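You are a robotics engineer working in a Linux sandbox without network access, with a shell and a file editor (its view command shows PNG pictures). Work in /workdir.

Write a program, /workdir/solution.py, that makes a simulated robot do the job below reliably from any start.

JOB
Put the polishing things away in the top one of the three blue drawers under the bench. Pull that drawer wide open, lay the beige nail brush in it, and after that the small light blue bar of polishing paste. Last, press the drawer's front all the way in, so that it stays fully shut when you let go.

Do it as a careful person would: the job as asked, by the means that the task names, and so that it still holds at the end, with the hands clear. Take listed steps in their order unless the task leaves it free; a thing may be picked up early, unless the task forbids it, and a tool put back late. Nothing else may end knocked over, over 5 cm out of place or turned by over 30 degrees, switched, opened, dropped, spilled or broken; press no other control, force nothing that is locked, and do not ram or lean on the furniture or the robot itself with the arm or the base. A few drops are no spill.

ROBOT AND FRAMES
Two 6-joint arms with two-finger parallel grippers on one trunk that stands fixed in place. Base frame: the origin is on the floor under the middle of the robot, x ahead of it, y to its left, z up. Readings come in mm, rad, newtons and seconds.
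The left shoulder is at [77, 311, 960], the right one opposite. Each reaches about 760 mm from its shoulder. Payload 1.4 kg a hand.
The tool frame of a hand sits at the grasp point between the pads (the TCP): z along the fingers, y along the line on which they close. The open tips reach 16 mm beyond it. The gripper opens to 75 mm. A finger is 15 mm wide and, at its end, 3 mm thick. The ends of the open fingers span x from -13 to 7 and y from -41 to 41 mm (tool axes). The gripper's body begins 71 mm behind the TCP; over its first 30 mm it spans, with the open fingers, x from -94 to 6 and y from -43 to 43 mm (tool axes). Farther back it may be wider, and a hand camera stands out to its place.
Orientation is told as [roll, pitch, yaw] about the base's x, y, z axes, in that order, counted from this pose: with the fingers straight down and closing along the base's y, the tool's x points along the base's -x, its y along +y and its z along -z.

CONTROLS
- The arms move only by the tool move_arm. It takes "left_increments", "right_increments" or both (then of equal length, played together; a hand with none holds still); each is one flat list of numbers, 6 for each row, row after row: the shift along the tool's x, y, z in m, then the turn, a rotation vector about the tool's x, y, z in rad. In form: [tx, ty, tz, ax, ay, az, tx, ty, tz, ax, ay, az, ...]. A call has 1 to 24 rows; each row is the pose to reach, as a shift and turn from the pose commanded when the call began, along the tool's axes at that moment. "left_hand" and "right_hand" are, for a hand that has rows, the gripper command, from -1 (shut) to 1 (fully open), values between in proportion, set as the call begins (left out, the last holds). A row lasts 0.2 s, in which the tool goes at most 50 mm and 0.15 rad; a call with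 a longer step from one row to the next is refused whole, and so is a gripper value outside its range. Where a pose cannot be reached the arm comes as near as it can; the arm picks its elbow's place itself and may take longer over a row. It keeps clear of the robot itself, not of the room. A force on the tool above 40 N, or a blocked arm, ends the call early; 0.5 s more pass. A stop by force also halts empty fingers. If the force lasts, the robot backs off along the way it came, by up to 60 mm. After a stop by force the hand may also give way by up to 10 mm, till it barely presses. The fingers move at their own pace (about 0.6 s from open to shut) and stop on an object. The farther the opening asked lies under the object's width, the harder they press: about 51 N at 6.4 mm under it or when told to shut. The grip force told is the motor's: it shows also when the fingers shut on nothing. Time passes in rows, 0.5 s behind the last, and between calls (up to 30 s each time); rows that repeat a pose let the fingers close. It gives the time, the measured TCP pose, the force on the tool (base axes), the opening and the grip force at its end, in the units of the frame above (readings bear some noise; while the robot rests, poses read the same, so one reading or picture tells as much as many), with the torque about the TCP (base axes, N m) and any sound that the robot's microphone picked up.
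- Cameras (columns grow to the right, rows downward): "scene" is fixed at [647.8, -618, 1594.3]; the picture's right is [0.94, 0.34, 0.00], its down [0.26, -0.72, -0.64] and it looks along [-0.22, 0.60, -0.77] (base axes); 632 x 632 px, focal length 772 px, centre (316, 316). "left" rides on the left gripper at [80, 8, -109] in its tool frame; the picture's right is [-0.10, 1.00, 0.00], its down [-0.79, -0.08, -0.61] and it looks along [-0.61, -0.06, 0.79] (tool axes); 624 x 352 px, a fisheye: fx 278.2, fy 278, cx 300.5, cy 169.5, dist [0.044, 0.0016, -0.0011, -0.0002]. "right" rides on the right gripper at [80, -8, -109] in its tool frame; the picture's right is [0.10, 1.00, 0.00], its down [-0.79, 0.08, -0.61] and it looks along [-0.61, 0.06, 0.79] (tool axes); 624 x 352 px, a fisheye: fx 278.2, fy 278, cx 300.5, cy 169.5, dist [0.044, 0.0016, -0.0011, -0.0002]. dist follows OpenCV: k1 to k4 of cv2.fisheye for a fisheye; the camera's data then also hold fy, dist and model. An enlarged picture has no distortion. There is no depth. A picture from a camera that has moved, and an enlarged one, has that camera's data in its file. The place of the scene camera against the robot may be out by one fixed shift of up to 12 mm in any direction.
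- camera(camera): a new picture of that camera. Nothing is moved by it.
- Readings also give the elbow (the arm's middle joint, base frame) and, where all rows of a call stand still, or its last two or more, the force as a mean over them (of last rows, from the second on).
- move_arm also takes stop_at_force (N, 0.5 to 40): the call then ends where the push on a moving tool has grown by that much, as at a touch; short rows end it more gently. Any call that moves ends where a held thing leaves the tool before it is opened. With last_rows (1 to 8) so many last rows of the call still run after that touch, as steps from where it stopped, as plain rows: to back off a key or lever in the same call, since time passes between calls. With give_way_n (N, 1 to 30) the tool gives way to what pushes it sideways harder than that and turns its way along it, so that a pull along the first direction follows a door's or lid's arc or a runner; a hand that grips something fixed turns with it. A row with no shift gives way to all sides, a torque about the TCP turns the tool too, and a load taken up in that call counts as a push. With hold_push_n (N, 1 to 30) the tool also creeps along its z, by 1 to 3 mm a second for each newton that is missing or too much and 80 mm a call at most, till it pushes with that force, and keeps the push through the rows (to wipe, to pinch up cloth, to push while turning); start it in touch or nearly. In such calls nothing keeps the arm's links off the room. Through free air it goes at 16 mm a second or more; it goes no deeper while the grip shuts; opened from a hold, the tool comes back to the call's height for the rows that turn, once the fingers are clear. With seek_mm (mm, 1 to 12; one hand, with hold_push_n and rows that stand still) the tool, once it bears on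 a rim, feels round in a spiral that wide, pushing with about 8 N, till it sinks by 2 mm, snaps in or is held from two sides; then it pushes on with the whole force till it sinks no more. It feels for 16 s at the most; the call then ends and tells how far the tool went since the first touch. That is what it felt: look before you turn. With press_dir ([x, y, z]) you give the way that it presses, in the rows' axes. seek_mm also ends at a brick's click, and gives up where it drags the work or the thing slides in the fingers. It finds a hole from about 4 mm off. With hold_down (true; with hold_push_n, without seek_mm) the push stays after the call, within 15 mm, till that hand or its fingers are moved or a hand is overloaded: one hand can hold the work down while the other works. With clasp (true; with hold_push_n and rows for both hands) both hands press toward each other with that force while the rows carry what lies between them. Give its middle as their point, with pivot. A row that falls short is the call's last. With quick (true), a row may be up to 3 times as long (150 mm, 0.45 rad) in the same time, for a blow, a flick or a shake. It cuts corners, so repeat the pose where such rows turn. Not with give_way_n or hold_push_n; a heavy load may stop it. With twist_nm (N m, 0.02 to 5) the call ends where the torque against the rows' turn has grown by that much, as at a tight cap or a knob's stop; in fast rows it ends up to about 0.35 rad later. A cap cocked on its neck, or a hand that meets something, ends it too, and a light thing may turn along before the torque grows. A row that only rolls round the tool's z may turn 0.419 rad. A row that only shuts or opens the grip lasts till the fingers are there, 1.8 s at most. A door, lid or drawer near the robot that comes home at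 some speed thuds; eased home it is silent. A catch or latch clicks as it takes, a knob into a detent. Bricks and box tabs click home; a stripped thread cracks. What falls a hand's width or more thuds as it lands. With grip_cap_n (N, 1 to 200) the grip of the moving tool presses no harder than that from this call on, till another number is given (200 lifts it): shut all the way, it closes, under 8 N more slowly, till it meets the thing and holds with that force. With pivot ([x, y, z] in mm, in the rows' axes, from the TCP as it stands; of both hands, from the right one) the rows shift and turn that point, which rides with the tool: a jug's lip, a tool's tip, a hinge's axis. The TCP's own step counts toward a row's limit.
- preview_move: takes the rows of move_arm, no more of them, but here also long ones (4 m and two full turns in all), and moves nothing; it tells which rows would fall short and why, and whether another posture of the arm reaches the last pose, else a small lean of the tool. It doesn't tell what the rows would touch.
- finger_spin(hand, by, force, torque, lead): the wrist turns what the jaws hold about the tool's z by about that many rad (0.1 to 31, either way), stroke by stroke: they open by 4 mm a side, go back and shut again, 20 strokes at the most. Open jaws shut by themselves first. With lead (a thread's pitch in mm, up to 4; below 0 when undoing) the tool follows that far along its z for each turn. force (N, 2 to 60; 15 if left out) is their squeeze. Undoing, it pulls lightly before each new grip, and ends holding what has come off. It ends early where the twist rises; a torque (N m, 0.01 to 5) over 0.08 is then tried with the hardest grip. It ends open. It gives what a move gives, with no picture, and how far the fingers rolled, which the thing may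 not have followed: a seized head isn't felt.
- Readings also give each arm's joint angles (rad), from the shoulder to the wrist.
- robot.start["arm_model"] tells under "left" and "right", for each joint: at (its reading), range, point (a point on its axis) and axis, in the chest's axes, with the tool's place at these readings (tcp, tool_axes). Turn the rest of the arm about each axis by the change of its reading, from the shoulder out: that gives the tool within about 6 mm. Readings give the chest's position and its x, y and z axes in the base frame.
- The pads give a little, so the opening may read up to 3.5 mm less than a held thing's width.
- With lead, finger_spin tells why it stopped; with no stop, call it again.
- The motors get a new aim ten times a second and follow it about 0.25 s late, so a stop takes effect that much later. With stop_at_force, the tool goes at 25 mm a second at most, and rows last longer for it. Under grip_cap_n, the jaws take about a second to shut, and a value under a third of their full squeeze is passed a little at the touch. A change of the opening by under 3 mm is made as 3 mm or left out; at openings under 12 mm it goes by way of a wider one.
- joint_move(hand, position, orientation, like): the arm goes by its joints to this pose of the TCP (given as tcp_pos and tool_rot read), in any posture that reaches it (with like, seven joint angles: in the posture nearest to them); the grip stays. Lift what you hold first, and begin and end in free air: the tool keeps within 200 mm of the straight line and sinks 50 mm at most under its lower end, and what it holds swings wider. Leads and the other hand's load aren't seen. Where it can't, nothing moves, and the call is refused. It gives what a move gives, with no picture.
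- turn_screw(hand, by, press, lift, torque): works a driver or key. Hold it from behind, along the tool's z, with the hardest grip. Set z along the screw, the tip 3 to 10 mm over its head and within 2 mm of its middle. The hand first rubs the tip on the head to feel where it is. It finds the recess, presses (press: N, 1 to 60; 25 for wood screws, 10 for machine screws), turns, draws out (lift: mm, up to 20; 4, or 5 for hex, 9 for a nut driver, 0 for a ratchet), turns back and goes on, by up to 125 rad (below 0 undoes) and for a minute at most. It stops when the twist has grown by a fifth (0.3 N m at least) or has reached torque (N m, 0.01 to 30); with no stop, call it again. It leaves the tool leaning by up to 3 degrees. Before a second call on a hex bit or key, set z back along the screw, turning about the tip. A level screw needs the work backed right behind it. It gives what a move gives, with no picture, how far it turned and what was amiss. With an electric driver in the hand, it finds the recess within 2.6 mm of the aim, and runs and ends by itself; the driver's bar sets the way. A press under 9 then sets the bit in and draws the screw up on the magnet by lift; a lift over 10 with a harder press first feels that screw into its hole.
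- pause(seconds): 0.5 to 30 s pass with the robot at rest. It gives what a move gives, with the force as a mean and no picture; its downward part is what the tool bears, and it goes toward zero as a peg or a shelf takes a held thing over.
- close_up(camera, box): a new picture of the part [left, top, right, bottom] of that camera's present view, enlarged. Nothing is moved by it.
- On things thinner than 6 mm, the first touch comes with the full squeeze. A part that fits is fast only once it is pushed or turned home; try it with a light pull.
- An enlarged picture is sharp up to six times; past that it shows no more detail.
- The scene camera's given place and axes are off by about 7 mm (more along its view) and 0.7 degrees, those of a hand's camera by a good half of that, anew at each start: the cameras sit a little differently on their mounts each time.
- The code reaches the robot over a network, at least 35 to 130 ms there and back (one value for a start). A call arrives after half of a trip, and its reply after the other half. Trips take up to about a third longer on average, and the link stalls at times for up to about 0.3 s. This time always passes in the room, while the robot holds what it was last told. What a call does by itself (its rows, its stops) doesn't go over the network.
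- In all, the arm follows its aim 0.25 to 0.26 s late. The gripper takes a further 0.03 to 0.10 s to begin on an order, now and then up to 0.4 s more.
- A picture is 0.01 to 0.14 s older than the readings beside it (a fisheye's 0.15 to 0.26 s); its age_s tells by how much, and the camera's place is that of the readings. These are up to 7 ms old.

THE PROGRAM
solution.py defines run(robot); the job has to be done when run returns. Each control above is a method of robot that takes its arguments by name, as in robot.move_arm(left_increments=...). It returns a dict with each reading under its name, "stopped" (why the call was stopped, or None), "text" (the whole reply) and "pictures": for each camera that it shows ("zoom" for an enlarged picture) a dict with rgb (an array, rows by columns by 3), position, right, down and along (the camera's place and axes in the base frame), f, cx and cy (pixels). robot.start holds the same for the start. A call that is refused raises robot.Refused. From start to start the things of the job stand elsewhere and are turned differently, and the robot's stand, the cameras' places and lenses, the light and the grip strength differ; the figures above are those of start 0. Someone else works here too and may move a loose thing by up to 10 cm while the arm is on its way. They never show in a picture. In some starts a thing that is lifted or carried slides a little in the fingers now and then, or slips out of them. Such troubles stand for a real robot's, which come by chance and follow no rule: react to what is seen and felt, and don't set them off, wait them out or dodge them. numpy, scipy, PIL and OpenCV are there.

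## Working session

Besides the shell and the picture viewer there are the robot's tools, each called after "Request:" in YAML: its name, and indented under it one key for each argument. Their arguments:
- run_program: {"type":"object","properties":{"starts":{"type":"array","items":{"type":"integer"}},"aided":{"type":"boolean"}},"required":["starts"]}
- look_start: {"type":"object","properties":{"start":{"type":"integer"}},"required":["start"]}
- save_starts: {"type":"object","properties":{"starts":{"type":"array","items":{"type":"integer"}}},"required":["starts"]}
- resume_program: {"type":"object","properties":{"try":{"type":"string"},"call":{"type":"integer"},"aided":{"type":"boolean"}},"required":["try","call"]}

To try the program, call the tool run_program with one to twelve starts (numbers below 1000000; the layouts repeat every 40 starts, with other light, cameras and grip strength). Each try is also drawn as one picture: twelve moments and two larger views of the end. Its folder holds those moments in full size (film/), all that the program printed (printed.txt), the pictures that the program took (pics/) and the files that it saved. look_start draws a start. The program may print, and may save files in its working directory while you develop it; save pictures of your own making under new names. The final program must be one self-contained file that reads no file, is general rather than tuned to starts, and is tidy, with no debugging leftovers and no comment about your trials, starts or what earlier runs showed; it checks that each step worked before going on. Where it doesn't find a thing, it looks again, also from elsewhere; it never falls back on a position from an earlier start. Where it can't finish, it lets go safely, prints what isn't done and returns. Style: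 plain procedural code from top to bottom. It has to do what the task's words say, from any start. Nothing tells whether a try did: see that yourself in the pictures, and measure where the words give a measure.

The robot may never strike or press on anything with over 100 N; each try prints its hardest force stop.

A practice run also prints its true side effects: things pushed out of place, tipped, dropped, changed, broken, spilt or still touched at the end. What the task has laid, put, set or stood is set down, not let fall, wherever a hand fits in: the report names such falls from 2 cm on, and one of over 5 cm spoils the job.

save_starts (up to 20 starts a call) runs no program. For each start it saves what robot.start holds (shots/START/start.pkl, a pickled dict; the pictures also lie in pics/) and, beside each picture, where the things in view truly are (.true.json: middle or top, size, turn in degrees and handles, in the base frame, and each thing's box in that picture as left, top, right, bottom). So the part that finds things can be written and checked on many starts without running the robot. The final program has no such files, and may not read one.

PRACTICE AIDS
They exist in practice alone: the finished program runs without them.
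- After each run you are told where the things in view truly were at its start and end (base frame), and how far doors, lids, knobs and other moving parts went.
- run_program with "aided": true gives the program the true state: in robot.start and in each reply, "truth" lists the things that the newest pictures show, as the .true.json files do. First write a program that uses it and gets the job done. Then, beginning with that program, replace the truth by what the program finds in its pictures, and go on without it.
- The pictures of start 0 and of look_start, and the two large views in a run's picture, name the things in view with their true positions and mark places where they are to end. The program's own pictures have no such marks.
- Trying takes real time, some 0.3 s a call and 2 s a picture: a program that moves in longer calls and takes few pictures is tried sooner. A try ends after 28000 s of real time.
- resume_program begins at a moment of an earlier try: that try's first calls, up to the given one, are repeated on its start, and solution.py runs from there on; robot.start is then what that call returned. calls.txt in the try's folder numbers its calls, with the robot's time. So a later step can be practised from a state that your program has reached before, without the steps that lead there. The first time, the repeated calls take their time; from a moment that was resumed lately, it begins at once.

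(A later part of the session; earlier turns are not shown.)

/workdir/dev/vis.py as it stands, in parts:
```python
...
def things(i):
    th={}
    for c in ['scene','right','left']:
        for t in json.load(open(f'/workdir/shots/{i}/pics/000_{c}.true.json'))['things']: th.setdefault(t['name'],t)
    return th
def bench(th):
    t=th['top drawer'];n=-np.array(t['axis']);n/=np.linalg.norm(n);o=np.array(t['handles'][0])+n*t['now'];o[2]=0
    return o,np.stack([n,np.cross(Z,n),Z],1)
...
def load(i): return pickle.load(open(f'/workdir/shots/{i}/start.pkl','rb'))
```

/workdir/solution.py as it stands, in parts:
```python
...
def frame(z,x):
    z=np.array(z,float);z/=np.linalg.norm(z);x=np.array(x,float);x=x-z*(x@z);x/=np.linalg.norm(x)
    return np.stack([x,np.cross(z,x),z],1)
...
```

View /tmp/a.png

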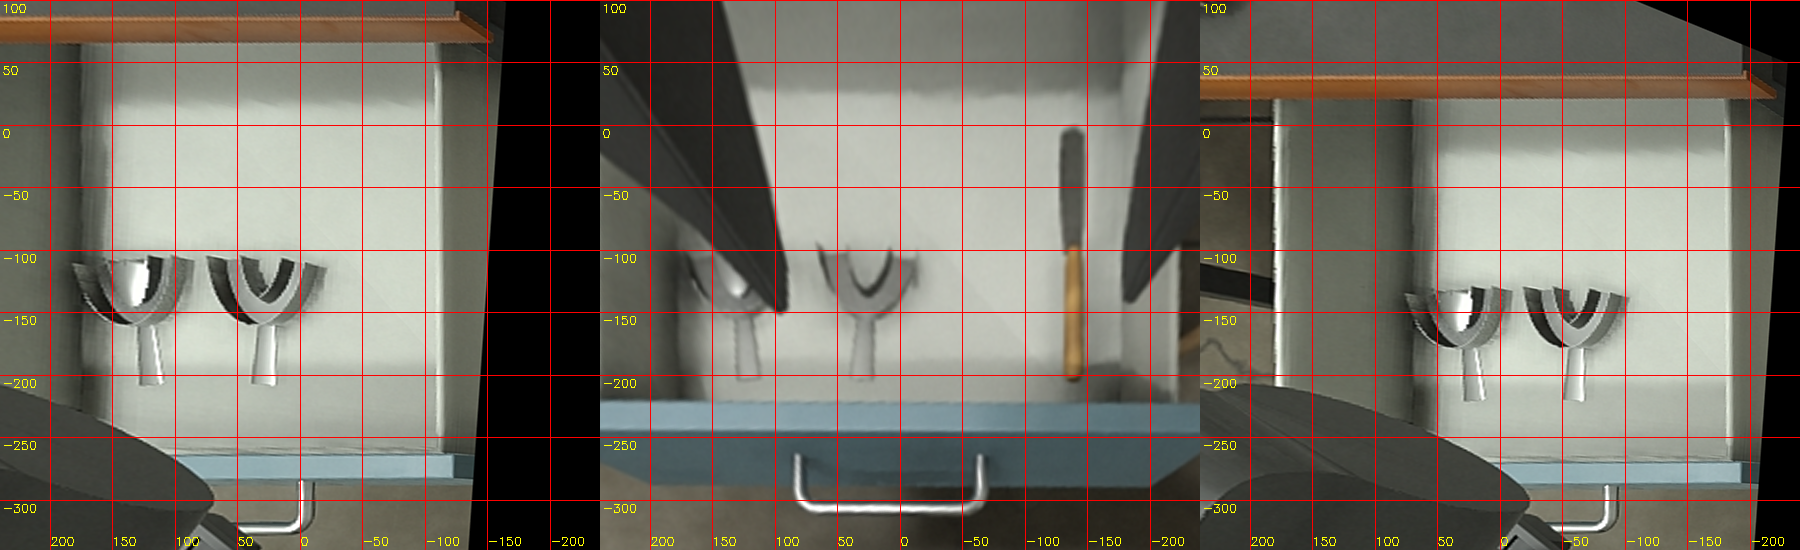

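```bash
cd /workdir
mkdir -p dev/parts; cat > dev/parts/a_head.py <<'E'
"""Put the nail brush and the bar of polishing paste away in the top drawer.

Lengths are in mm and angles in rad. A pose is a pair (position, 3 x 3 axes).
The bench frame has its origin on the floor under the shut top handle, with
x into the bench, y to the left along its edge and z up.
"""
import cv2
import numpy as np
from scipy.ndimage import map_coordinates
from scipy.spatial.transform import Rotation

UP = np.array([0.0, 0.0, 1.0])
FINGERS_DOWN = np.diag([-1.0, 1.0, -1.0])
HANDS = ("left", "right")
SIDE = {"left": 1.0, "right": -1.0}

# The arms. Joints: swing, shoulder, elbow, wrist pitch, wrist yaw, wrist roll.
ARM_ROOT = {"left": np.array([60.0, 300.0, 960.0]), "right": np.array([60.0, -300.0, 960.0])}
SHOULDER, UPPER_ARM, WRIST_LINK, TOOL_LENGTH, TOOL_OFFSET = 20.0, 264.0, 74.0, 166.3, 44.0
FOREARM, FOREARM_BEND = np.hypot(245.0, 60.0), np.arctan2(60.0, 245.0)
JOINT_LOW = np.array([-2.4, -1.4, 0.0, -1.5, -1.5, -2.02])
JOINT_HIGH = np.array([2.4, 2.03, 2.95, 1.5, 1.5, 2.02])
FULL_OPENING = 75.0

# The furniture, in the bench frame.
BENCH_TOP, BENCH_UNDERSIDE, BENCH_EDGE, BENCH_END = 780.0, 749.0, -13.0, -250.0
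FRONT_FACE, FRONT_BACK, FRONT_HALF, FRONT_TOP, FRONT_SEAM, FRONT_FOOT = 33.0, 51.0, 202.0, 697.0, 570.0, 83.0
HANDLE_HEIGHTS, HANDLE_HALF, HANDLE_RADIUS = (648.0, 512.0, 306.0), 61.0, 5.0
DRAWER_FLOOR, DRAWER_RIM, DRAWER_HALF, DRAWER_BACK, DRAWER_TRAVEL = 579.0, 677.0, 177.0, 373.0, 320.0

# The things: length, width and height.
BRUSH, PASTE = "nail brush", "bar of polishing paste"
SIZE = {BRUSH: (95.0, 36.0, 34.0), PASTE: (70.0, 25.0, 18.0)}


class Trouble(Exception):
    """A step that could not be done."""


# ---------------------------------------------------------------- geometry

def unit(v):
    v = np.asarray(v, float)
    return v / (np.linalg.norm(v, axis=-1, keepdims=True) + 1e-12)


def turn(rotvec):
    return Rotation.from_rotvec(rotvec).as_matrix()


def turn_between(a, b):
    """The rotation vector, in base axes, that takes axes a to axes b."""
    return Rotation.from_matrix(b @ np.swapaxes(a, -1, -2)).as_rotvec()


def level(yaw):
    """The horizontal direction with this yaw."""
    yaw = np.asarray(yaw, float)
    return np.stack([np.cos(yaw), np.sin(yaw), 0 * yaw], -1)


def tool_axes(yaw, lean, roll=0.0):
    """Fingers leaning from straight down toward yaw, then rolled about that horizontal direction."""
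    angles = np.stack(np.broadcast_arrays(yaw, roll, -np.asarray(lean)), -1)
    return Rotation.from_euler("ZXY", angles).as_matrix() @ FINGERS_DOWN


def grid(*ranges):
    """Every combination of the ranges, as flat arrays."""
    return [a.ravel() for a in np.meshgrid(*ranges, indexing="ij")]


def straight(a, b, step=8.0):
    """Closely spaced poses from pose a to pose b, both included."""
    w = turn_between(a[1], b[1])
    count = int(max(np.linalg.norm(b[0] - a[0]), 300 * np.linalg.norm(w)) / step) + 2
    t = np.linspace(0, 1, count)[:, None]
    return a[0] + t * (b[0] - a[0]), turn(t * w) @ a[1]


def to_bench(job, points):
    origin, axes = job["bench"]
    return (np.asarray(points, float) - origin) @ axes


def from_bench(job, points):
    origin, axes = job["bench"]
    return origin + np.asarray(points, float) @ axes.T


def solve(residuals, x, spread, noise):
    """Fit x so that the residuals vanish; outliers count little, and x is drawn to 0 within its spread."""
    for _ in range(8):
        r = residuals(x)
        slope = np.stack([residuals(x + 1e-4 * s) - r for s in np.diag(spread)], 1) / 1e-4
        weighted = slope.T / (noise ** 2 + r ** 2) / 3
        x = x - spread * np.linalg.solve(weighted @ slope + np.eye(len(x)), weighted @ r + x / spread)
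    return x

E
cat > dev/parts/b_kin.py <<'E'

# -------------------------------------------------------------- kinematics

def arm_points(hand, q):
    """The tool's pose and the arm's joints for joint angles q (or for many of them)."""
    swing, shoulder, elbow, pitch, yaw, roll = np.moveaxis(np.asarray(q), -1, 0)[..., None]
    out = level(swing[..., 0])

    def ahead(angle):
        return out * np.sin(angle) + UP * np.cos(angle)

    total = shoulder + elbow + pitch
    at_shoulder = ARM_ROOT[hand] + SHOULDER * out
    at_elbow = at_shoulder + UPPER_ARM * ahead(shoulder)
    at_pitch = at_elbow + FOREARM * ahead(shoulder + elbow - FOREARM_BEND)
    at_wrist = at_pitch + WRIST_LINK * ahead(total)
    inward = ahead(total + np.pi / 2)
    z = ahead(total) * np.cos(yaw) + np.cross(UP, out) * np.sin(yaw)
    x = inward * np.cos(roll) + np.cross(z, inward) * np.sin(roll)
    pose = at_wrist + TOOL_LENGTH * z + TOOL_OFFSET * x, np.stack([x, np.cross(z, x), z], -1)
    forearm_start = at_pitch - 245.0 * ahead(shoulder + elbow)
    return pose, (at_shoulder, at_elbow, forearm_start, at_pitch, at_wrist, at_wrist - 62.0 * inward)


def joint_angles(hand, pose):
    """Joint angles for a pose (or many), and the reach to spare, which is negative where it can't be taken."""
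    x, z = pose[1][..., 0], pose[1][..., 2]
    wrist = pose[0] - TOOL_LENGTH * z - TOOL_OFFSET * x - ARM_ROOT[hand]
    swing = np.arctan2(wrist[..., 1], wrist[..., 0])
    out = level(swing)
    total = (np.arctan2((z * out).sum(-1), z[..., 2]) + 0.5) % (2 * np.pi) - 0.5
    far = np.hypot(wrist[..., 0], wrist[..., 1]) - SHOULDER - WRIST_LINK * np.sin(total)
    high = wrist[..., 2] - WRIST_LINK * np.cos(total)
    span = np.hypot(far, high)
    bend = np.arccos(np.clip((span ** 2 - UPPER_ARM ** 2 - FOREARM ** 2) / (2 * UPPER_ARM * FOREARM), -1, 1))
    shoulder = np.arctan2(far, high) - np.arctan2(FOREARM * np.sin(bend), UPPER_ARM + FOREARM * np.cos(bend))
    elbow = bend + FOREARM_BEND
    yaw = np.arcsin(np.clip((z * np.cross(UP, out)).sum(-1), -1, 1))
    inward = out * np.cos(total)[..., None] - UP * np.sin(total)[..., None]
    roll = np.arctan2((np.cross(inward, x) * z).sum(-1), (inward * x).sum(-1))
    q = np.stack([swing, shoulder, elbow, total - shoulder - elbow, yaw, roll], -1)
    in_range = 150 * np.minimum(q - JOINT_LOW, JOINT_HIGH - q).min(-1)
    return q, np.minimum(UPPER_ARM + FOREARM - span, in_range)

E
cat > dev/parts/e_vision.py <<'E'

# ---------------------------------------------------------------- pictures

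def camera_pose(picture, shift=np.zeros(6)):
    """The camera's place and axes (right, down, along), corrected by a shift and a rotation vector."""
    u, _, v = np.linalg.svd(np.stack([picture["right"], picture["down"], picture["along"]], 1))
    return np.asarray(picture["position"], float) + shift[:3], turn(shift[3:6]) @ u @ v


def project(picture, camera, points):
    """Pixels of points in the base frame."""
    c = (np.asarray(points, float) - camera[0]) @ camera[1]
    if picture.get("model") == "fisheye":
        off_axis = np.hypot(c[..., 0], c[..., 1]) + 1e-9
        angle = np.arctan2(off_axis, c[..., 2])
        scale = angle * np.polyval([*picture["dist"][::-1], 1.0], angle ** 2) / off_axis
    else:
        scale = 1 / np.maximum(c[..., 2], 1.0)
    focal = np.array([picture["f"], picture.get("fy", picture["f"])])
    return np.array([picture["cx"], picture["cy"]]) + focal * scale[..., None] * c[..., :2]


def cast(picture, camera, pixels, height):
    """Where the rays of these pixels meet a level plane; rays that miss it end far away."""
    focal = np.array([picture["f"], picture.get("fy", picture["f"])])
    flat = (np.asarray(pixels, float) - [picture["cx"], picture["cy"]]) / focal
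    depth = np.ones_like(flat[..., :1])
    if picture.get("model") == "fisheye":
        angle = bent = np.linalg.norm(flat, axis=-1, keepdims=True)
        for _ in range(6):
            angle = bent / np.polyval([*picture["dist"][::-1], 1.0], angle ** 2)
        flat, depth = unit(flat) * np.sin(angle), np.cos(angle)
    rays = np.concatenate([flat, depth], -1) @ camera[1].T
    return camera[0] + rays * abs(height - camera[0][2]) / np.maximum(-rays[..., 2:], 1e-3)


def sample(image, pixels, outside=np.nan):
    return map_coordinates(image, [pixels[..., 1] - 0.5, pixels[..., 0] - 0.5], order=1, cval=outside)


def log_colours(picture, white):
    """Logarithms of red, green and blue, with the camera's colour cast taken out."""
    return np.log(cv2.GaussianBlur(picture["rgb"].astype(np.float32), (0, 0), 0.7) + 4) - white.astype(np.float32)


def blueness(picture, white):
    """About 0.3 on the drawer fronts, 0 on grey things and -1 on the bench's orange edge."""
    colours = log_colours(picture, white)
    return (colours[..., 1] + colours[..., 2]) / 2 - colours[..., 0]


def colour_cast(picture, grey_points):
    """The camera's tint, read off points that are known to be grey."""
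    pixels = project(picture, camera_pose(picture), grey_points)
    colours = log_colours(picture, np.zeros(3))
    seen = np.stack([sample(colours[..., k], pixels) for k in range(3)], -1)
    seen = seen[np.isfinite(seen).all(1)]
    seen = seen - seen.mean(1, keepdims=True)
    seen = seen[np.abs(seen).max(1) < 0.2]
    return np.median(seen, 0) if len(seen) else np.zeros(3)


def hidden_by_gripper(picture, pose, opening):
    """The pixels of a hand camera that show its own gripper or lie outside its lens."""
    rows, columns = picture["rgb"].shape[:2]
    hidden = np.zeros((rows, columns), np.uint8)
    finger = np.array([(7, 0, 16), (-13, 0, 16), (7, 4, 16), (-13, 4, 16), (7, 0, -45), (7, 27, -45),
                       (-94, 0, -45), (-94, 12, -45), (-50, 0, -20)]) + [0, opening / 2, 0]
    body = np.stack(grid([10, -94], [-48, 0, 48], [-45, -150]), 1)
    for part in (finger, finger * [1, -1, 1], body):
        outline = project(picture, camera_pose(picture), pose[0] + part @ pose[1].T)
        cv2.fillConvexPoly(hidden, cv2.convexHull(np.clip(outline, -9000, 9000).astype(np.int32)), 1)
    rim = 2 * int(0.025 * picture["f"]) + 1
    hidden = cv2.dilate(hidden, np.ones((rim, rim), np.uint8))
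    if picture.get("model") == "fisheye":
        row, column = np.mgrid[:rows, :columns]
        hidden[np.hypot(column - picture["cx"], row - picture["cy"]) > 1.11 * picture["f"]] = 1
    return hidden


def behind_boxes(eye, points, boxes):
    """Which points are hidden from the eye by one of the boxes (low corner, high corner)."""
    ray = (points - eye + 1e-9)[:, None, None]
    crossings = (np.asarray(boxes, float) - eye) / ray
    enters, leaves = crossings.min(2).max(-1), crossings.max(2).min(-1)
    return ((enters < leaves) & (enters > 0) & (enters < 0.97)).any(1)


# ---------------------------------------------------- seeing the furniture

STRIP, FRONT_LEVEL, FRONT_SIDE, BAR, BAR_END = range(5)


def box_outline(eye, low, high, spacing):
    """Points on a box's outline as seen from the eye: place, direction of the edge and a way into the box."""
    corners, marks = np.array([low, high], float), []
    for along, a, b in ((1, 0, 2), (2, 0, 1)):
        for i, j in ((0, 0), (0, 1), (1, 0), (1, 1)):
            if ((eye[a] > corners[i, a]) == i) != ((eye[b] > corners[j, b]) == j):
                inward = np.eye(3)[a] * (1 - 2 * i) + np.eye(3)[b] * (1 - 2 * j)
                for t in np.arange(low[along] + spacing / 2, high[along], spacing):
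                    place = np.zeros(3)
                    place[[along, a, b]] = t, corners[i, a], corners[j, b]
                    marks.append((place, np.eye(3)[along], inward))
    return marks


def furniture_marks(eye, out):
    """The furniture's edges that can be seen from the eye when the top drawer is so far out.

    Gives, for each mark, its place, its edge's direction, a way to the coloured side, its kind
    and whether it moves with the top drawer.
    """
    x, y, z = np.eye(3)
    strip = (BENCH_EDGE, BENCH_END, BENCH_UNDERSIDE), (BENCH_EDGE + 2, 750, BENCH_TOP - 1)
    marks = [(*m, STRIP, False) for m in box_outline(eye, *strip, 18) if m[1][1]]
    for top in (True, False):
        low = (FRONT_FACE - out * top, -FRONT_HALF, FRONT_SEAM if top else FRONT_FOOT)
        high = (FRONT_BACK - out if top and out > 20 else low[0] + 6, FRONT_HALF, FRONT_TOP if top else FRONT_SEAM)
        marks += [(*m, FRONT_LEVEL if m[1][1] else FRONT_SIDE, top) for m in box_outline(eye, low, high, 14)
                  if m[0][2] != FRONT_SEAM or (top and out > 150)]
    for height in HANDLE_HEIGHTS:
        top = height == HANDLE_HEIGHTS[0]
        middle = height * z - out * top * x
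        marks += [(middle + t * y, y, z, BAR, top) for t in np.linspace(-48, 48, 14)]
        marks += [(middle + s * HANDLE_HALF * y + t * z, z, s * y, BAR_END, top) for s in (-1, 1) for t in (-1, 0, 1)]
    marks = [np.array(column) for column in zip(*marks)]
    solids = [((BENCH_EDGE + 4, BENCH_END, BENCH_UNDERSIDE + 3), (700, 1000, BENCH_TOP - 3)),
              ((FRONT_FACE - out + 4, -DRAWER_HALF, FRONT_SEAM + 3), (400, DRAWER_HALF, DRAWER_RIM))]
    seen = ~behind_boxes(eye, marks[0], solids)
    return [column[seen] for column in marks]


def find_marks(job, picture, camera, blue, hidden, marks, reach):
    """Search across each mark for its edge. Gives which were found, where, and the searches' directions."""
    place, along, inward, kind = marks[:4]
    pixel = project(picture, camera, from_bench(job, place))
    tangent = unit(project(picture, camera, from_bench(job, place + along)) - pixel)
    inside = unit(project(picture, camera, from_bench(job, place + inward)) - pixel)
    across = tangent[:, ::-1] * [1, -1]
    across *= np.sign((across * inside).sum(1, keepdims=True))
    across[kind == BAR_END] = inside[kind == BAR_END]
    steps = np.arange(-reach, reach + 0.1, 0.5)

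    def profile(offset, image=blue, outside=np.nan):
        return sample(image, pixel[:, None] + across[:, None] * (steps + offset)[..., None], outside)

    within, beyond = (profile(0.5) + profile(1.5)) / 2, (profile(-0.5) + profile(-1.5)) / 2
    radius = HANDLE_RADIUS * picture["f"] / np.linalg.norm(from_bench(job, place) - camera[0], axis=1, keepdims=True)
    core = np.maximum(radius - 1, 0)
    grey_bar = np.minimum(profile(radius + 1) - profile(core), profile(-radius - 1) - profile(-core)) / 0.16
    score = np.select([kind[:, None] == STRIP, kind[:, None] == BAR],
                      [(beyond - within) / 0.7 * (within < -0.4), grey_bar * (profile(0) > -0.25)],
                      (within - beyond) / 0.22 * (within > 0.12) * (beyond > -0.4))
    free = profile(0, hidden, 1) == 0
    score = np.nan_to_num(score) * free
    best = np.argmax(np.minimum(score, 1.0) * (1 - 0.3 * np.abs(steps) / reach) + 0.2 * score, 1)
    found = (score[np.arange(len(best)), best] > 0.4) & (np.abs(steps[best]) < reach)
    return found, pixel + across * steps[best][:, None], across, free[:, len(steps) // 2]


def fit_furniture(job, picture, white, hidden, spread, reach, out, out_spread=0.01, start=np.zeros(6)):
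    """Line the furniture up with a picture.

    Gives the camera's correction (shift, rotation vector), how far the top drawer is out,
    and for each kind of mark the share of those in view that agree with the picture.
    """
    blue = blueness(picture, white)
    camera = camera_pose(picture, start)
    spread = np.array([spread[0]] * 3 + [spread[1]] * 3 + [out_spread])
    x = np.zeros(7)
    every = (STRIP, FRONT_LEVEL, FRONT_SIDE, BAR, BAR_END)
    stages = [(reach, every[:3]), (reach * 0.6, every[:3]), (reach * 0.4, every[:4]),
              (reach * 0.6, (STRIP, FRONT_LEVEL, BAR, BAR_END)), (8, every), (4, every)]

    def moved(x):
        return camera[0] + x[:3], turn(x[3:6]) @ camera[1]

    def misses(x, marks, pixel, across):
        place = marks[0] - np.outer(marks[4], [x[6], 0, 0])
        return ((project(picture, moved(x), from_bench(job, place)) - pixel) * across).sum(1)

    for reach, kinds in stages:
        marks = furniture_marks(to_bench(job, moved(x)[0]), out + x[6])
        found, pixel, across, in_view = find_marks(job, picture, moved(x), blue, hidden, marks, round(reach))
        marks[0] = marks[0] + np.outer(marks[4], [x[6], 0, 0])
        used = found & np.isin(marks[3], kinds)
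        x = solve(lambda v: misses(v, marks, pixel, across)[used], x, spread, max(reach / 5, 0.8))
    agrees = found & (np.abs(misses(x, marks, pixel, across)) < 1.5)
    shares = [agrees[marks[3] == kind].sum() / max((in_view & (marks[3] == kind)).sum(), 6) for kind in every]
    shift = np.r_[start[:3] + x[:3], turn_between(np.eye(3), turn(x[3:6]) @ turn(start[3:]))]
    return shift, out + x[6], shares


def guess_bench(picture, white):
    """The bench frame, roughly: a long thin orange edge with a blue cabinet under it."""
    camera = camera_pose(picture)
    blue = blueness(picture, white)
    orange = (blue < -0.55).astype(np.uint8)
    orange -= cv2.morphologyEx(orange, cv2.MORPH_OPEN, np.ones((31, 31), np.uint8))
    front = ((blue > 0.15) & (blue < 0.6)).astype(np.float32)
    points = cast(picture, camera, np.argwhere(orange)[:, ::-1] + 0.5, (BENCH_TOP + BENCH_UNDERSIDE) / 2)
    points = points[np.hypot(points[:, 0], points[:, 1]) < 1300]
    yaws, bins = np.radians(np.arange(-100, 100, 0.5)), np.arange(200, 1000, 5.0)
    votes = np.array([np.histogram(points @ level(yaw), bins)[0] for yaw in yaws], np.float32)
    votes = cv2.GaussianBlur(votes, (0, 0), 1.5)
    side, height = grid(np.arange(-FRONT_HALF - 100, FRONT_HALF + 100, 12.0), np.arange(120.0, FRONT_TOP, 25.0))
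    face = np.stack([0 * side + FRONT_FACE, side, height], 1)
    edge = np.array([(BENCH_EDGE, y, BENCH_TOP - 15) for y in np.arange(BENCH_END - 100, BENCH_END + 100, 4.0)])
    slab = [((BENCH_EDGE, BENCH_END, BENCH_UNDERSIDE), (700, 1000, BENCH_TOP))]
    near_orange = cv2.dilate(orange, np.ones((5, 5), np.uint8)).astype(np.float32)
    best, most = (0.0, None), votes.max() + 1e-9
    for _ in range(5):
        i, j = np.unravel_index(votes.argmax(), votes.shape)
        axes = turn(yaws[i] * UP)
        for aside in np.arange(-900, 900, 8.0):
            origin = axes @ [bins[j] + 2.5 - BENCH_EDGE, aside, 0]
            seen = ~behind_boxes((camera[0] - origin) @ axes, face, slab)
            on_face = sample(front, project(picture, camera, origin + face @ axes.T), 0) * seen
            on_edge = sample(near_orange, project(picture, camera, origin + edge @ axes.T), 0)
            score = on_face @ np.where(np.abs(side) < FRONT_HALF, 1, -1) + 2 * on_edge @ np.sign(edge[:, 1] - BENCH_END)
            if score * votes[i, j] / most > best[0]:
                best = score * votes[i, j] / most, (origin, axes)
        votes[max(i - 12, 0):i + 13, max(j - 12, 0):j + 13] = 0
    return best[1] if best[0] > 20 else None

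E
cat > dev/t2.py <<'E'
import sys,time;sys.path.insert(0,'/workdir/dev')
import vis,os
for f in ['a_head','b_kin','e_vision']: exec(open(f'/workdir/dev/parts/{f}.py').read())
def rd_pose(r,h): return np.array(r[h+'_tcp_pos']),Rotation.from_euler('xyz',r[h+'_tool_rot']).as_matrix()@FINGERS_DOWN
for i in sorted(int(d) for d in os.listdir('shots')):
    s=vis.load(i);pic=s['pictures']['scene'];o,B=vis.bench(vis.things(i));t=time.time()
    body=np.stack(grid(np.linspace(-60,-28,5),np.linspace(-15,15,5),np.linspace(-170,-80,10)),1)
    white=colour_cast(pic,np.vstack([rd_pose(s,h)[0]+body@rd_pose(s,h)[1].T for h in HANDS]))
    g=guess_bench(pic,white)
    if g is None: print(i,'NONE');continue
    job={'bench':g};e0=(g[0]-o)@B;y0=np.degrees(turn_between(B,g[1])[2])
    sh,out,shares=fit_furniture(job,pic,white,np.zeros((632,632),np.uint8),(40,.02),25,0)
    cam=camera_pose(pic);c2=camera_pose(pic,sh)
    # bench as the uncorrected camera would have it
    M=cam[1]@c2[1].T;oo=cam[0]+M@(from_bench(job,[0,100,720])-c2[0]);
    print(i,np.round(white,2),np.round(e0[:2]),round(y0,1),'->',np.round((oo-o)@B-[0,100,720]),np.round(np.degrees(turn_between(B,M@g[1])),1),np.round(shares,2),round(time.time()-t,1))
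E
python3 dev/t2.py
```

```text
0 [ 0.09  0.02 -0.11] [2. 5.] 0.0 -> [ 2.  5. -4.] [0.4 0.2 0.1] [0.77 1.   0.96 1.   0.5 ] 0.5
1 [ 0.01  0.04 -0.05] [ 8. 21.] 0.0 -> [ 5.  4. -1.] [-0.   0.5 -0.1] [0.83 0.   0.89 0.97 0.8 ] 0.5
2 [-0.    0.05 -0.05] [ 8. 29.] 0.0 -> [ 8. 21. -2.] [0.  0.2 0.1] [0.41 0.   0.98 1.   0.43] 0.5
3 [-0.03  0.02  0.01] [2. 5.] 0.0 -> [  9.  13. -14.] [ 0.1 -0.1  0.1] [0.81 1.   0.92 1.   0.83] 0.5
4 [-0.02  0.03 -0.01] [ 5. 29.] -1.0 -> [-4. 12.  7.] [0.7 0.4 0.4] [0.71 1.   1.   0.98 0.87] 0.5
5 [ 0.05  0.05 -0.1 ] [-3. 31.] -0.5 -> [-5.  2. -0.] [-0.   0.2 -0.9] [0.43 0.41 0.42 0.24 0.  ] 0.5
6 [-0.04  0.02  0.02] [-14.  -7.] 0.5 -> [-29. -13.   8.] [-0.1 -0.4  0.3] [0.7  0.79 1.   1.   0.83] 0.5
7 [ 0.01  0.02 -0.03] [  2. -11.] -0.5 -> [ 3. -9.  6.] [ 0.3 -0.1 -0.1] [0.61 0.   0.57 0.67 0.  ] 0.5
8 [ 0.03  0.03 -0.06] [-23.  -3.] 0.0 -> [-16.   3. -14.] [-0.9  0.7 -0.1] [0.59 0.93 0.97 1.   0.22] 0.5
9 [-0.01  0.01  0.  ] [ -4. -22.] -0.5 -> [-3. 13. -2.] [ 0.4 -0.4 -0.3] [0.73 0.33 0.48 0.97 0.8 ] 0.5
10 [ 0.03  0.03 -0.06] [-2. 19.] 0.5 -> [  4.  18. -10.] [-0.5 -0.6  0.3] [0.85 0.   0.87 1.   0.67] 0.5
11 [-0.04  0.02  0.02] [ -8. -27.] 0.0 -> [  0.   3. -23.] [-0.1 -0.4  0. ] [0.52 0.47 0.68 0.62 0.5 ] 0.5
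12 [ 0.02  0.02 -0.04] [-17.  11.] 0.5 -> [ -1.  31. -29.] [-0.9  0.9  0.3] [0.71 0.17 0.98 1.   0.6 ] 0.5
13 [ 0.    0.02 -0.02] [-2. 15.] 1.0 -> [-28.  67.  74.] [-1.  -0.4  0.4] [0.59 0.45 0.46 0.6  0.17] 0.5
14 [ 0.08  0.02 -0.1 ] [-4.  9.] 0.5 -> [  3.  16. -12.] [-0.4 -0.3  0. ] [0.63 1.   0.98 0.76 1.  ] 0.5
15 [-0.    0.04 -0.04] [  2. -27.] 0.0 -> [  1. -27.   9.] [ 0.  -0.6  0. ] [0.52 0.56 0.36 0.19 0.  ] 0.5
16 [ 0.02  0.02 -0.04] [-2. -5.] -0.0 -> [-12.  -0.  17.] [-1.1  0.2 -0.2] [0.98 0.93 0.77 0.95 0.56] 0.5
17 [ 0.07  0.02 -0.09] [14. 13.] -0.5 -> [11.  5.  3.] [ 0.3  0.2 -0. ] [0.41 1.   0.97 0.86 0.94] 0.5
18 [-0.01  0.03 -0.02] [-12.  13.] 0.0 -> [  7.  42. -57.] [-0.4  0.8 -0.3] [0.86 1.   0.95 1.   0.44] 0.5
19 [-0.    0.02 -0.02] [  8. -29.] 0.5 -> [ 1.  8. 13.] [-1.1 -0.3 -0. ] [0.79 0.9  0.37 1.   0.22] 0.5
```

Request:
save_starts:
  starts: [40,41,42,43,44,45,46,47,48,49,50,51,52,53,54,55,56,57,58,59]

```text
shots/40: start.pkl, pics/000_scene.true.json, pics/000_right.true.json, pics/000_left.true.json
shots/41: start.pkl, pics/000_scene.true.json, pics/000_right.true.json, pics/000_left.true.json
shots/42: start.pkl, pics/000_scene.true.json, pics/000_right.true.json, pics/000_left.true.json
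shots/43: start.pkl, pics/000_scene.true.json, pics/000_right.true.json, pics/000_left.true.json
shots/44: start.pkl, pics/000_scene.true.json, pics/000_right.true.json, pics/000_left.true.json
shots/45: start.pkl, pics/000_scene.true.json, pics/000_right.true.json, pics/000_left.true.json
shots/46: start.pkl, pics/000_scene.true.json, pics/000_right.true.json, pics/000_left.true.json
shots/47: start.pkl, pics/000_scene.true.json, pics/000_right.true.json, pics/000_left.true.json
shots/48: start.pkl, pics/000_scene.true.json, pics/000_right.true.json, pics/000_left.true.json
shots/49: start.pkl, pics/000_scene.true.json, pics/000_right.true.json, pics/000_left.true.json
shots/50: start.pkl, pics/000_scene.true.json, pics/000_right.true.json, pics/000_left.true.json
shots/51: start.pkl, pics/000_scene.true.json, pics/000_right.true.json, pics/000_left.true.json
shots/52: start.pkl, pics/000_scene.true.json, pics/000_right.true.json, pics/000_left.true.json
shots/53: start.pkl, pics/000_scene.true.json, pics/000_right.true.json, pics/000_left.true.json
shots/54: start.pkl, pics/000_scene.true.json, pics/000_right.true.json, pics/000_left.true.json
shots/55: start.pkl, pics/000_scene.true.json, pics/000_right.true.json, pics/000_left.true.json
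shots/56: start.pkl, pics/000_scene.true.json, pics/000_right.true.json, pics/000_left.true.json
shots/57: start.pkl, pics/000_scene.true.json, pics/000_right.true.json, pics/000_left.true.json
shots/58: start.pkl, pics/000_scene.true.json, pics/000_right.true.json, pics/000_left.true.json
shots/59: start.pkl, pics/000_scene.true.json, pics/000_right.true.json, pics/000_left.true.json
```

```bash
cd /workdir; cat > dev/parts/c_clear.py <<'E'

# --------------------------------------------------------------- clearance

def robot_balls(hand, pose, q, opening):
    """Balls that cover the hand and the arm: centres and radii. The first four are the fingertips."""
    w = opening / 2
    fingers = [(-3, w + 2, 10, 6), (-6, w + 3, -4, 9), (-9, w + 7, -22, 12), (-28, w + 3, -14, 8),
               (-7, w + 11, -46, 14), (-48, w + 6, -38, 13), (-85, w + 4, -50, 11)]
    balls = [(x, s * y, z, r) for x, y, z, r in fingers for s in (-1, 1)]
    balls += [(x, y, -82, 16) for x in (-9, -44, -79) for y in (-29, 29)]
    balls += [(-44, 0, -120, 32), (-44, 0, -160, 33), (87, 8 * SIDE[hand], -118, 18)]
    balls += [(x, 5 * SIDE[hand], -118, 9) for x in (10, 35, 60)]
    balls = np.array(balls, float)
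    centres = pose[0][..., None, :] + balls[:, :3] @ np.swapaxes(pose[1], -1, -2)
    shoulder, elbow, forearm, pitch, wrist, motor = arm_points(hand, q)[1]
    links = [motor, pitch, (pitch + wrist) / 2, elbow, (shoulder + elbow) / 2]
    links += [forearm + t * (pitch - forearm) for t in (0.1, 0.4, 0.7)]
    return (np.concatenate([centres, np.stack(links, -2)], -2),
            np.r_[balls[:, 3], 40, 42, 40, 45, 34, 36, 36, 36])


def furniture_boxes(out):
    """The furniture as boxes in the bench frame, with the top drawer so far out."""
    boxes = [((BENCH_EDGE, BENCH_END, BENCH_UNDERSIDE), (700, 1200, BENCH_TOP)),
             ((FRONT_FACE, BENCH_END, 0), (700, 1200, FRONT_SEAM)),
             ((FRONT_FACE, BENCH_END, FRONT_TOP), (700, 1200, BENCH_UNDERSIDE)),
             ((FRONT_FACE - out, -FRONT_HALF, FRONT_SEAM), (FRONT_BACK - out, FRONT_HALF, FRONT_TOP)),
             ((-HANDLE_RADIUS, -66, 0), (FRONT_FACE, 66, HANDLE_HEIGHTS[1] + HANDLE_RADIUS)),
             ((320, BENCH_END, BENCH_TOP), (700, 1200, 1300))]
    if out > 20:
        front, back = FRONT_BACK - out, DRAWER_BACK - out
        boxes += [((front, -DRAWER_HALF - 8, FRONT_SEAM), (back, DRAWER_HALF + 8, DRAWER_FLOOR)),
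                  ((front, -DRAWER_HALF - 8, FRONT_SEAM), (back, -DRAWER_HALF, DRAWER_RIM)),
                  ((front, DRAWER_HALF, FRONT_SEAM), (back, DRAWER_HALF + 8, DRAWER_RIM))]
    return boxes


def gaps_to_boxes(points, radii, boxes):
    """For each ball, its gap to the nearest box; negative inside one."""
    gaps = np.full(points.shape[:-1], 1e4)
    for low, high in np.asarray(boxes, float):
        outside = np.maximum(low - points, points - high)
        gaps = np.minimum(gaps, np.linalg.norm(np.maximum(outside, 0), axis=-1) + np.minimum(outside.max(-1), 0))
    return gaps - radii


def own_boxes(hand):
    """The robot's table and column and the other arm in its resting place, in the base frame."""
    near, far = sorted(-SIDE[hand] * np.array([250.0, 650.0]))
    return [((-200, -440, 800), (165, 440, 860)), ((-80, -80, 0), (80, 80, 800)), ((-100, near, 860), (330, far, 1400))]


def clearance(job, hand, pose, opening, out=None, skip=0, boxes=()):
    """The least gap that the arm would leave at a pose (or many); far below zero where it can't be taken.

    The first skip balls are meant to touch something and are left out.
    """
    q, spare = joint_angles(hand, as_read(job, hand, pose))
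    centres, radii = robot_balls(hand, pose, q, opening)
    centres, radii = centres[..., skip:, :], radii[skip:]
    room = furniture_boxes(job["out"] if out is None else out) + list(boxes)
    gaps = np.minimum(gaps_to_boxes(to_bench(job, centres), radii, room), gaps_to_boxes(centres, radii, own_boxes(hand)))
    return np.where(spare > 0, gaps.min(-1), spare - 100)

E
cat > dev/parts/d_motion.py <<'E'

# ------------------------------------------------------------------ motion

def read_pose(job, hand):
    reading = job["reading"]
    return (np.array(reading[hand + "_tcp_pos"], float),
            Rotation.from_euler("xyz", reading[hand + "_tool_rot"]).as_matrix() @ FINGERS_DOWN)


def opening_of(job, hand):
    return job["reading"][hand + "_gripper_width"]


def play(job, hand, path, step=36.0, opening=None, **options):
    """Command the hand along closely spaced poses, as its motors read them. Tells why it stopped early, if it did."""
    places, axes = path
    lengths = np.maximum(np.linalg.norm(np.diff(places, axis=0), axis=1),
                         300 * np.linalg.norm(turn_between(axes[:-1], axes[1:]), axis=1))
    travelled = np.r_[0, np.cumsum(lengths + 1e-6)]
    marks = np.linspace(0, travelled[-1], int(travelled[-1] / step) + 2)[1:]
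    i = np.clip(np.searchsorted(travelled, marks) - 1, 0, len(lengths) - 1)
    t = ((marks - travelled[i]) / (travelled[i + 1] - travelled[i]))[:, None]
    places = places[i] + t * (places[i + 1] - places[i])
    axes = turn(t * turn_between(axes[i], axes[i + 1])) @ axes[i]
    if opening is not None:
        options[hand + "_hand"] = float(np.clip(2 * opening / FULL_OPENING - 1, -1, 1))
    for rows in np.array_split(np.arange(len(marks)), (len(marks) + 23) // 24):
        origin, frame = job["command"][hand]
        increments = np.hstack([(places[rows] - origin) @ frame / 1000, turn_between(frame, axes[rows]) @ frame])
        job["reading"] = job["robot"].move_arm(**{hand + "_increments": increments.ravel().tolist()}, **options)
        if job["reading"]["stopped"]:
            job["command"][hand] = read_pose(job, hand)
            return job["reading"]["stopped"]
        job["command"][hand] = places[rows[-1]], axes[rows[-1]]
    return None


def command(job, hand, pose, **options):
    """Move the hand's command straight to a pose."""
    return play(job, hand, straight(job["command"][hand], pose), **options)


def nudge(job, hand, shift=np.zeros(3), **options):
    """Shift the hand's command; with no shift, only the fingers move."""
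    place, axes = job["command"][hand]
    return command(job, hand, (place + shift, axes), **options)


def follow(job, hand, path, **options):
    """Take the hand through free air along true poses that begin where it is."""
    places, axes = as_read(job, hand, path)
    start, frame = job["command"][hand]
    fading = np.linspace(1, 0, len(places))[:, None]
    return play(job, hand, (places + fading * (start - places[0]), turn(fading * turn_between(axes[0], frame)) @ axes),
                **options)


def settle(job, hand, pose, tolerance=3.0):
    """Make up for the joints' friction, until the hand rests close to a true pose."""
    target = as_read(job, hand, pose)
    for _ in range(3):
        place, axes = read_pose(job, hand)
        if np.linalg.norm(target[0] - place) < tolerance:
            break
        shift = np.clip(0.8 * (target[0] - place), -12, 12)
        spin = np.clip(0.5 * turn_between(axes, target[1]), -0.03, 0.03)
        command(job, hand, (job["command"][hand][0] + shift, turn(spin) @ job["command"][hand][1]))


def by_joints(hand, corners):
    """Closely spaced poses along straight pieces in joint space."""
    pieces = [np.linspace(a, b, int(np.abs(b - a).max() / 0.03) + 2) for a, b in zip(corners, corners[1:])]
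    return arm_points(hand, np.vstack(pieces))[0]


def find_way(job, hand, goal, opening):
    """Poses from where the hand is to a goal that keep clear of everything, or None."""
    here = true_pose(job, hand)
    first, last = joint_angles(hand, here)[0], joint_angles(hand, goal)[0]
    ends = np.minimum([clearance(job, hand, pose, opening, boxes=loose_boxes(job)) for pose in (here, goal)], 30)
    chance = np.random.default_rng(0)
    best = 1e9, None
    for attempt in range(400):
        if attempt == 0:
            path = straight(here, goal)
        else:
            vias = [first + t * (last - first) + chance.normal(0, 0.1 + attempt / 500, 6) * (attempt > 1)
                    for t in np.sort(chance.uniform(0.1, 0.9, 1 + attempt % 2))]
            path = by_joints(hand, [first, *np.clip(vias, JOINT_LOW + [0, 0, 0.6, 0, 0, 0], JOINT_HIGH), last])
        lengths = np.linalg.norm(np.diff(path[0], axis=0), axis=1)
        travelled = np.r_[0, np.cumsum(lengths)]
        needed = np.minimum(np.minimum(ends[0] - 3 + 0.1 * travelled, ends[1] - 3 + 0.1 * (travelled[-1] - travelled)), 30)
        lack = np.max(needed - clearance(job, hand, path, opening, boxes=loose_boxes(job)))
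        cost = travelled[-1] + 150 * np.linalg.norm(turn_between(path[1][:-1], path[1][1:]), axis=1).sum()
        if lack < 8 and cost + 50 * max(lack, 0) < best[0]:
            best = cost + 50 * max(lack, 0), path
        if best[1] is not None and (attempt >= 60 or (attempt < 2 and lack <= 0)):
            break
    return best[1]


def travel(job, hand, goal, opening=None):
    """Bring the empty hand to a true pose."""
    for _ in range(2):
        path = find_way(job, hand, goal, max(opening_of(job, hand), opening or 0))
        if path is None:
            raise Trouble("there is no clear way for the %s hand" % hand)
        if not follow(job, hand, path, opening=opening):
            return
    raise Trouble("the %s hand was stopped on its way" % hand)


def rest(job, hand):
    """Put the hand out of the way, on its own side."""
    goal = ARM_ROOT[hand] + [140, 170 * SIDE[hand], 50], tool_axes(0.9 * SIDE[hand], 0.0)
    if np.linalg.norm(true_pose(job, hand)[0] - goal[0]) > 30:
        travel(job, hand, goal)

E
cat > dev/logwrap.py <<'E'

import pickle as _pickle, time as _time
class _Logged:
    def __init__(s,robot):
        s._r=robot;s.start=robot.start;s.Refused=robot.Refused;s.log=[dict(robot.start,call='start',args={})];s.notes=[]
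    def __getattr__(s,n):
        f=getattr(s._r,n)
        def g(**kw):
            r=f(**kw);d=dict(r,call=n,args=kw);s.log.append(d)
            if r.get('stopped'): print('   [call %d %s stopped: %s]'%(len(s.log)-1,n,r['stopped']))
            for k in r:
                if 'sound' in k or 'heard' in k: print('   [call %d %s: %s]'%(len(s.log)-1,k,r[k]))
            return r
        return g
    def note(s,**kw): s.notes.append(dict(kw,at=len(s.log)-1))
_run=run
def run(robot):
    w=_Logged(robot);np.set_printoptions(precision=1,suppress=True,linewidth=200)
    try: _run(w)
    finally: _pickle.dump((w.log,w.notes),open('log.pkl','wb'))
E
cat > dev/e3.py <<'E'
def as_read(job,hand,pose): return pose
def true_pose(job,hand): return read_pose(job,hand)
def loose_boxes(job): return [((0,-250,780),(330,600,820))]
def run(robot):
    th={t['name']:t for t in robot.start['truth']}
    t=th['top drawer'];n=-unit(t['axis']);o=np.array(t['handles'][0]);o[2]=0
    job=dict(robot=robot,reading=robot.start,out=0,bench=(o,np.stack([n,np.cross(UP,n),UP],1)),command={})
    for h in HANDS: job['command'][h]=read_pose(job,h)
    rg=np.random.default_rng(int(abs(o[0])+robot.start['left_tcp_pos'][0]))
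    for h,other in(HANDS,HANDS[::-1]):
        rest(job,other)
        k=0
        for _ in range(100000):
            if k>=11: break
            p=from_bench(job,[rg.uniform(-330,-40),rg.uniform(-200,250),rg.uniform(600,900)])
            R=tool_axes(np.arctan2(n[1],n[0])+rg.uniform(-1.8,1.8),rg.uniform(-.6,1.3),rg.uniform(-1.2,1.2))
            cam=p+R@[80,0,-109];d=unit(from_bench(job,[0,0,620])-cam)@R
            if d@unit([-.4,0,.92])<.96 or to_bench(job,cam)[0]>-110 or clearance(job,h,(p,R),75,boxes=loose_boxes(job))<40 or joint_angles(h,(p,R))[1]<5: continue
            try: travel(job,h,(p,R),75)
            except Trouble as e: print(e);continue
            pp,RR=read_pose(job,h);k+=1
            print(h,np.degrees(joint_angles(h,(p,R))[0]),pp-p,np.degrees(turn_between(R,RR)),job['reading'][h+'_wrist_force'])
            robot.camera(camera=h)
E
P=dev/parts; cat $P/a_head.py $P/b_kin.py $P/c_clear.py $P/d_motion.py $P/e_vision.py dev/e3.py dev/logwrap.py > solution.py
```

```text
(no output)
```

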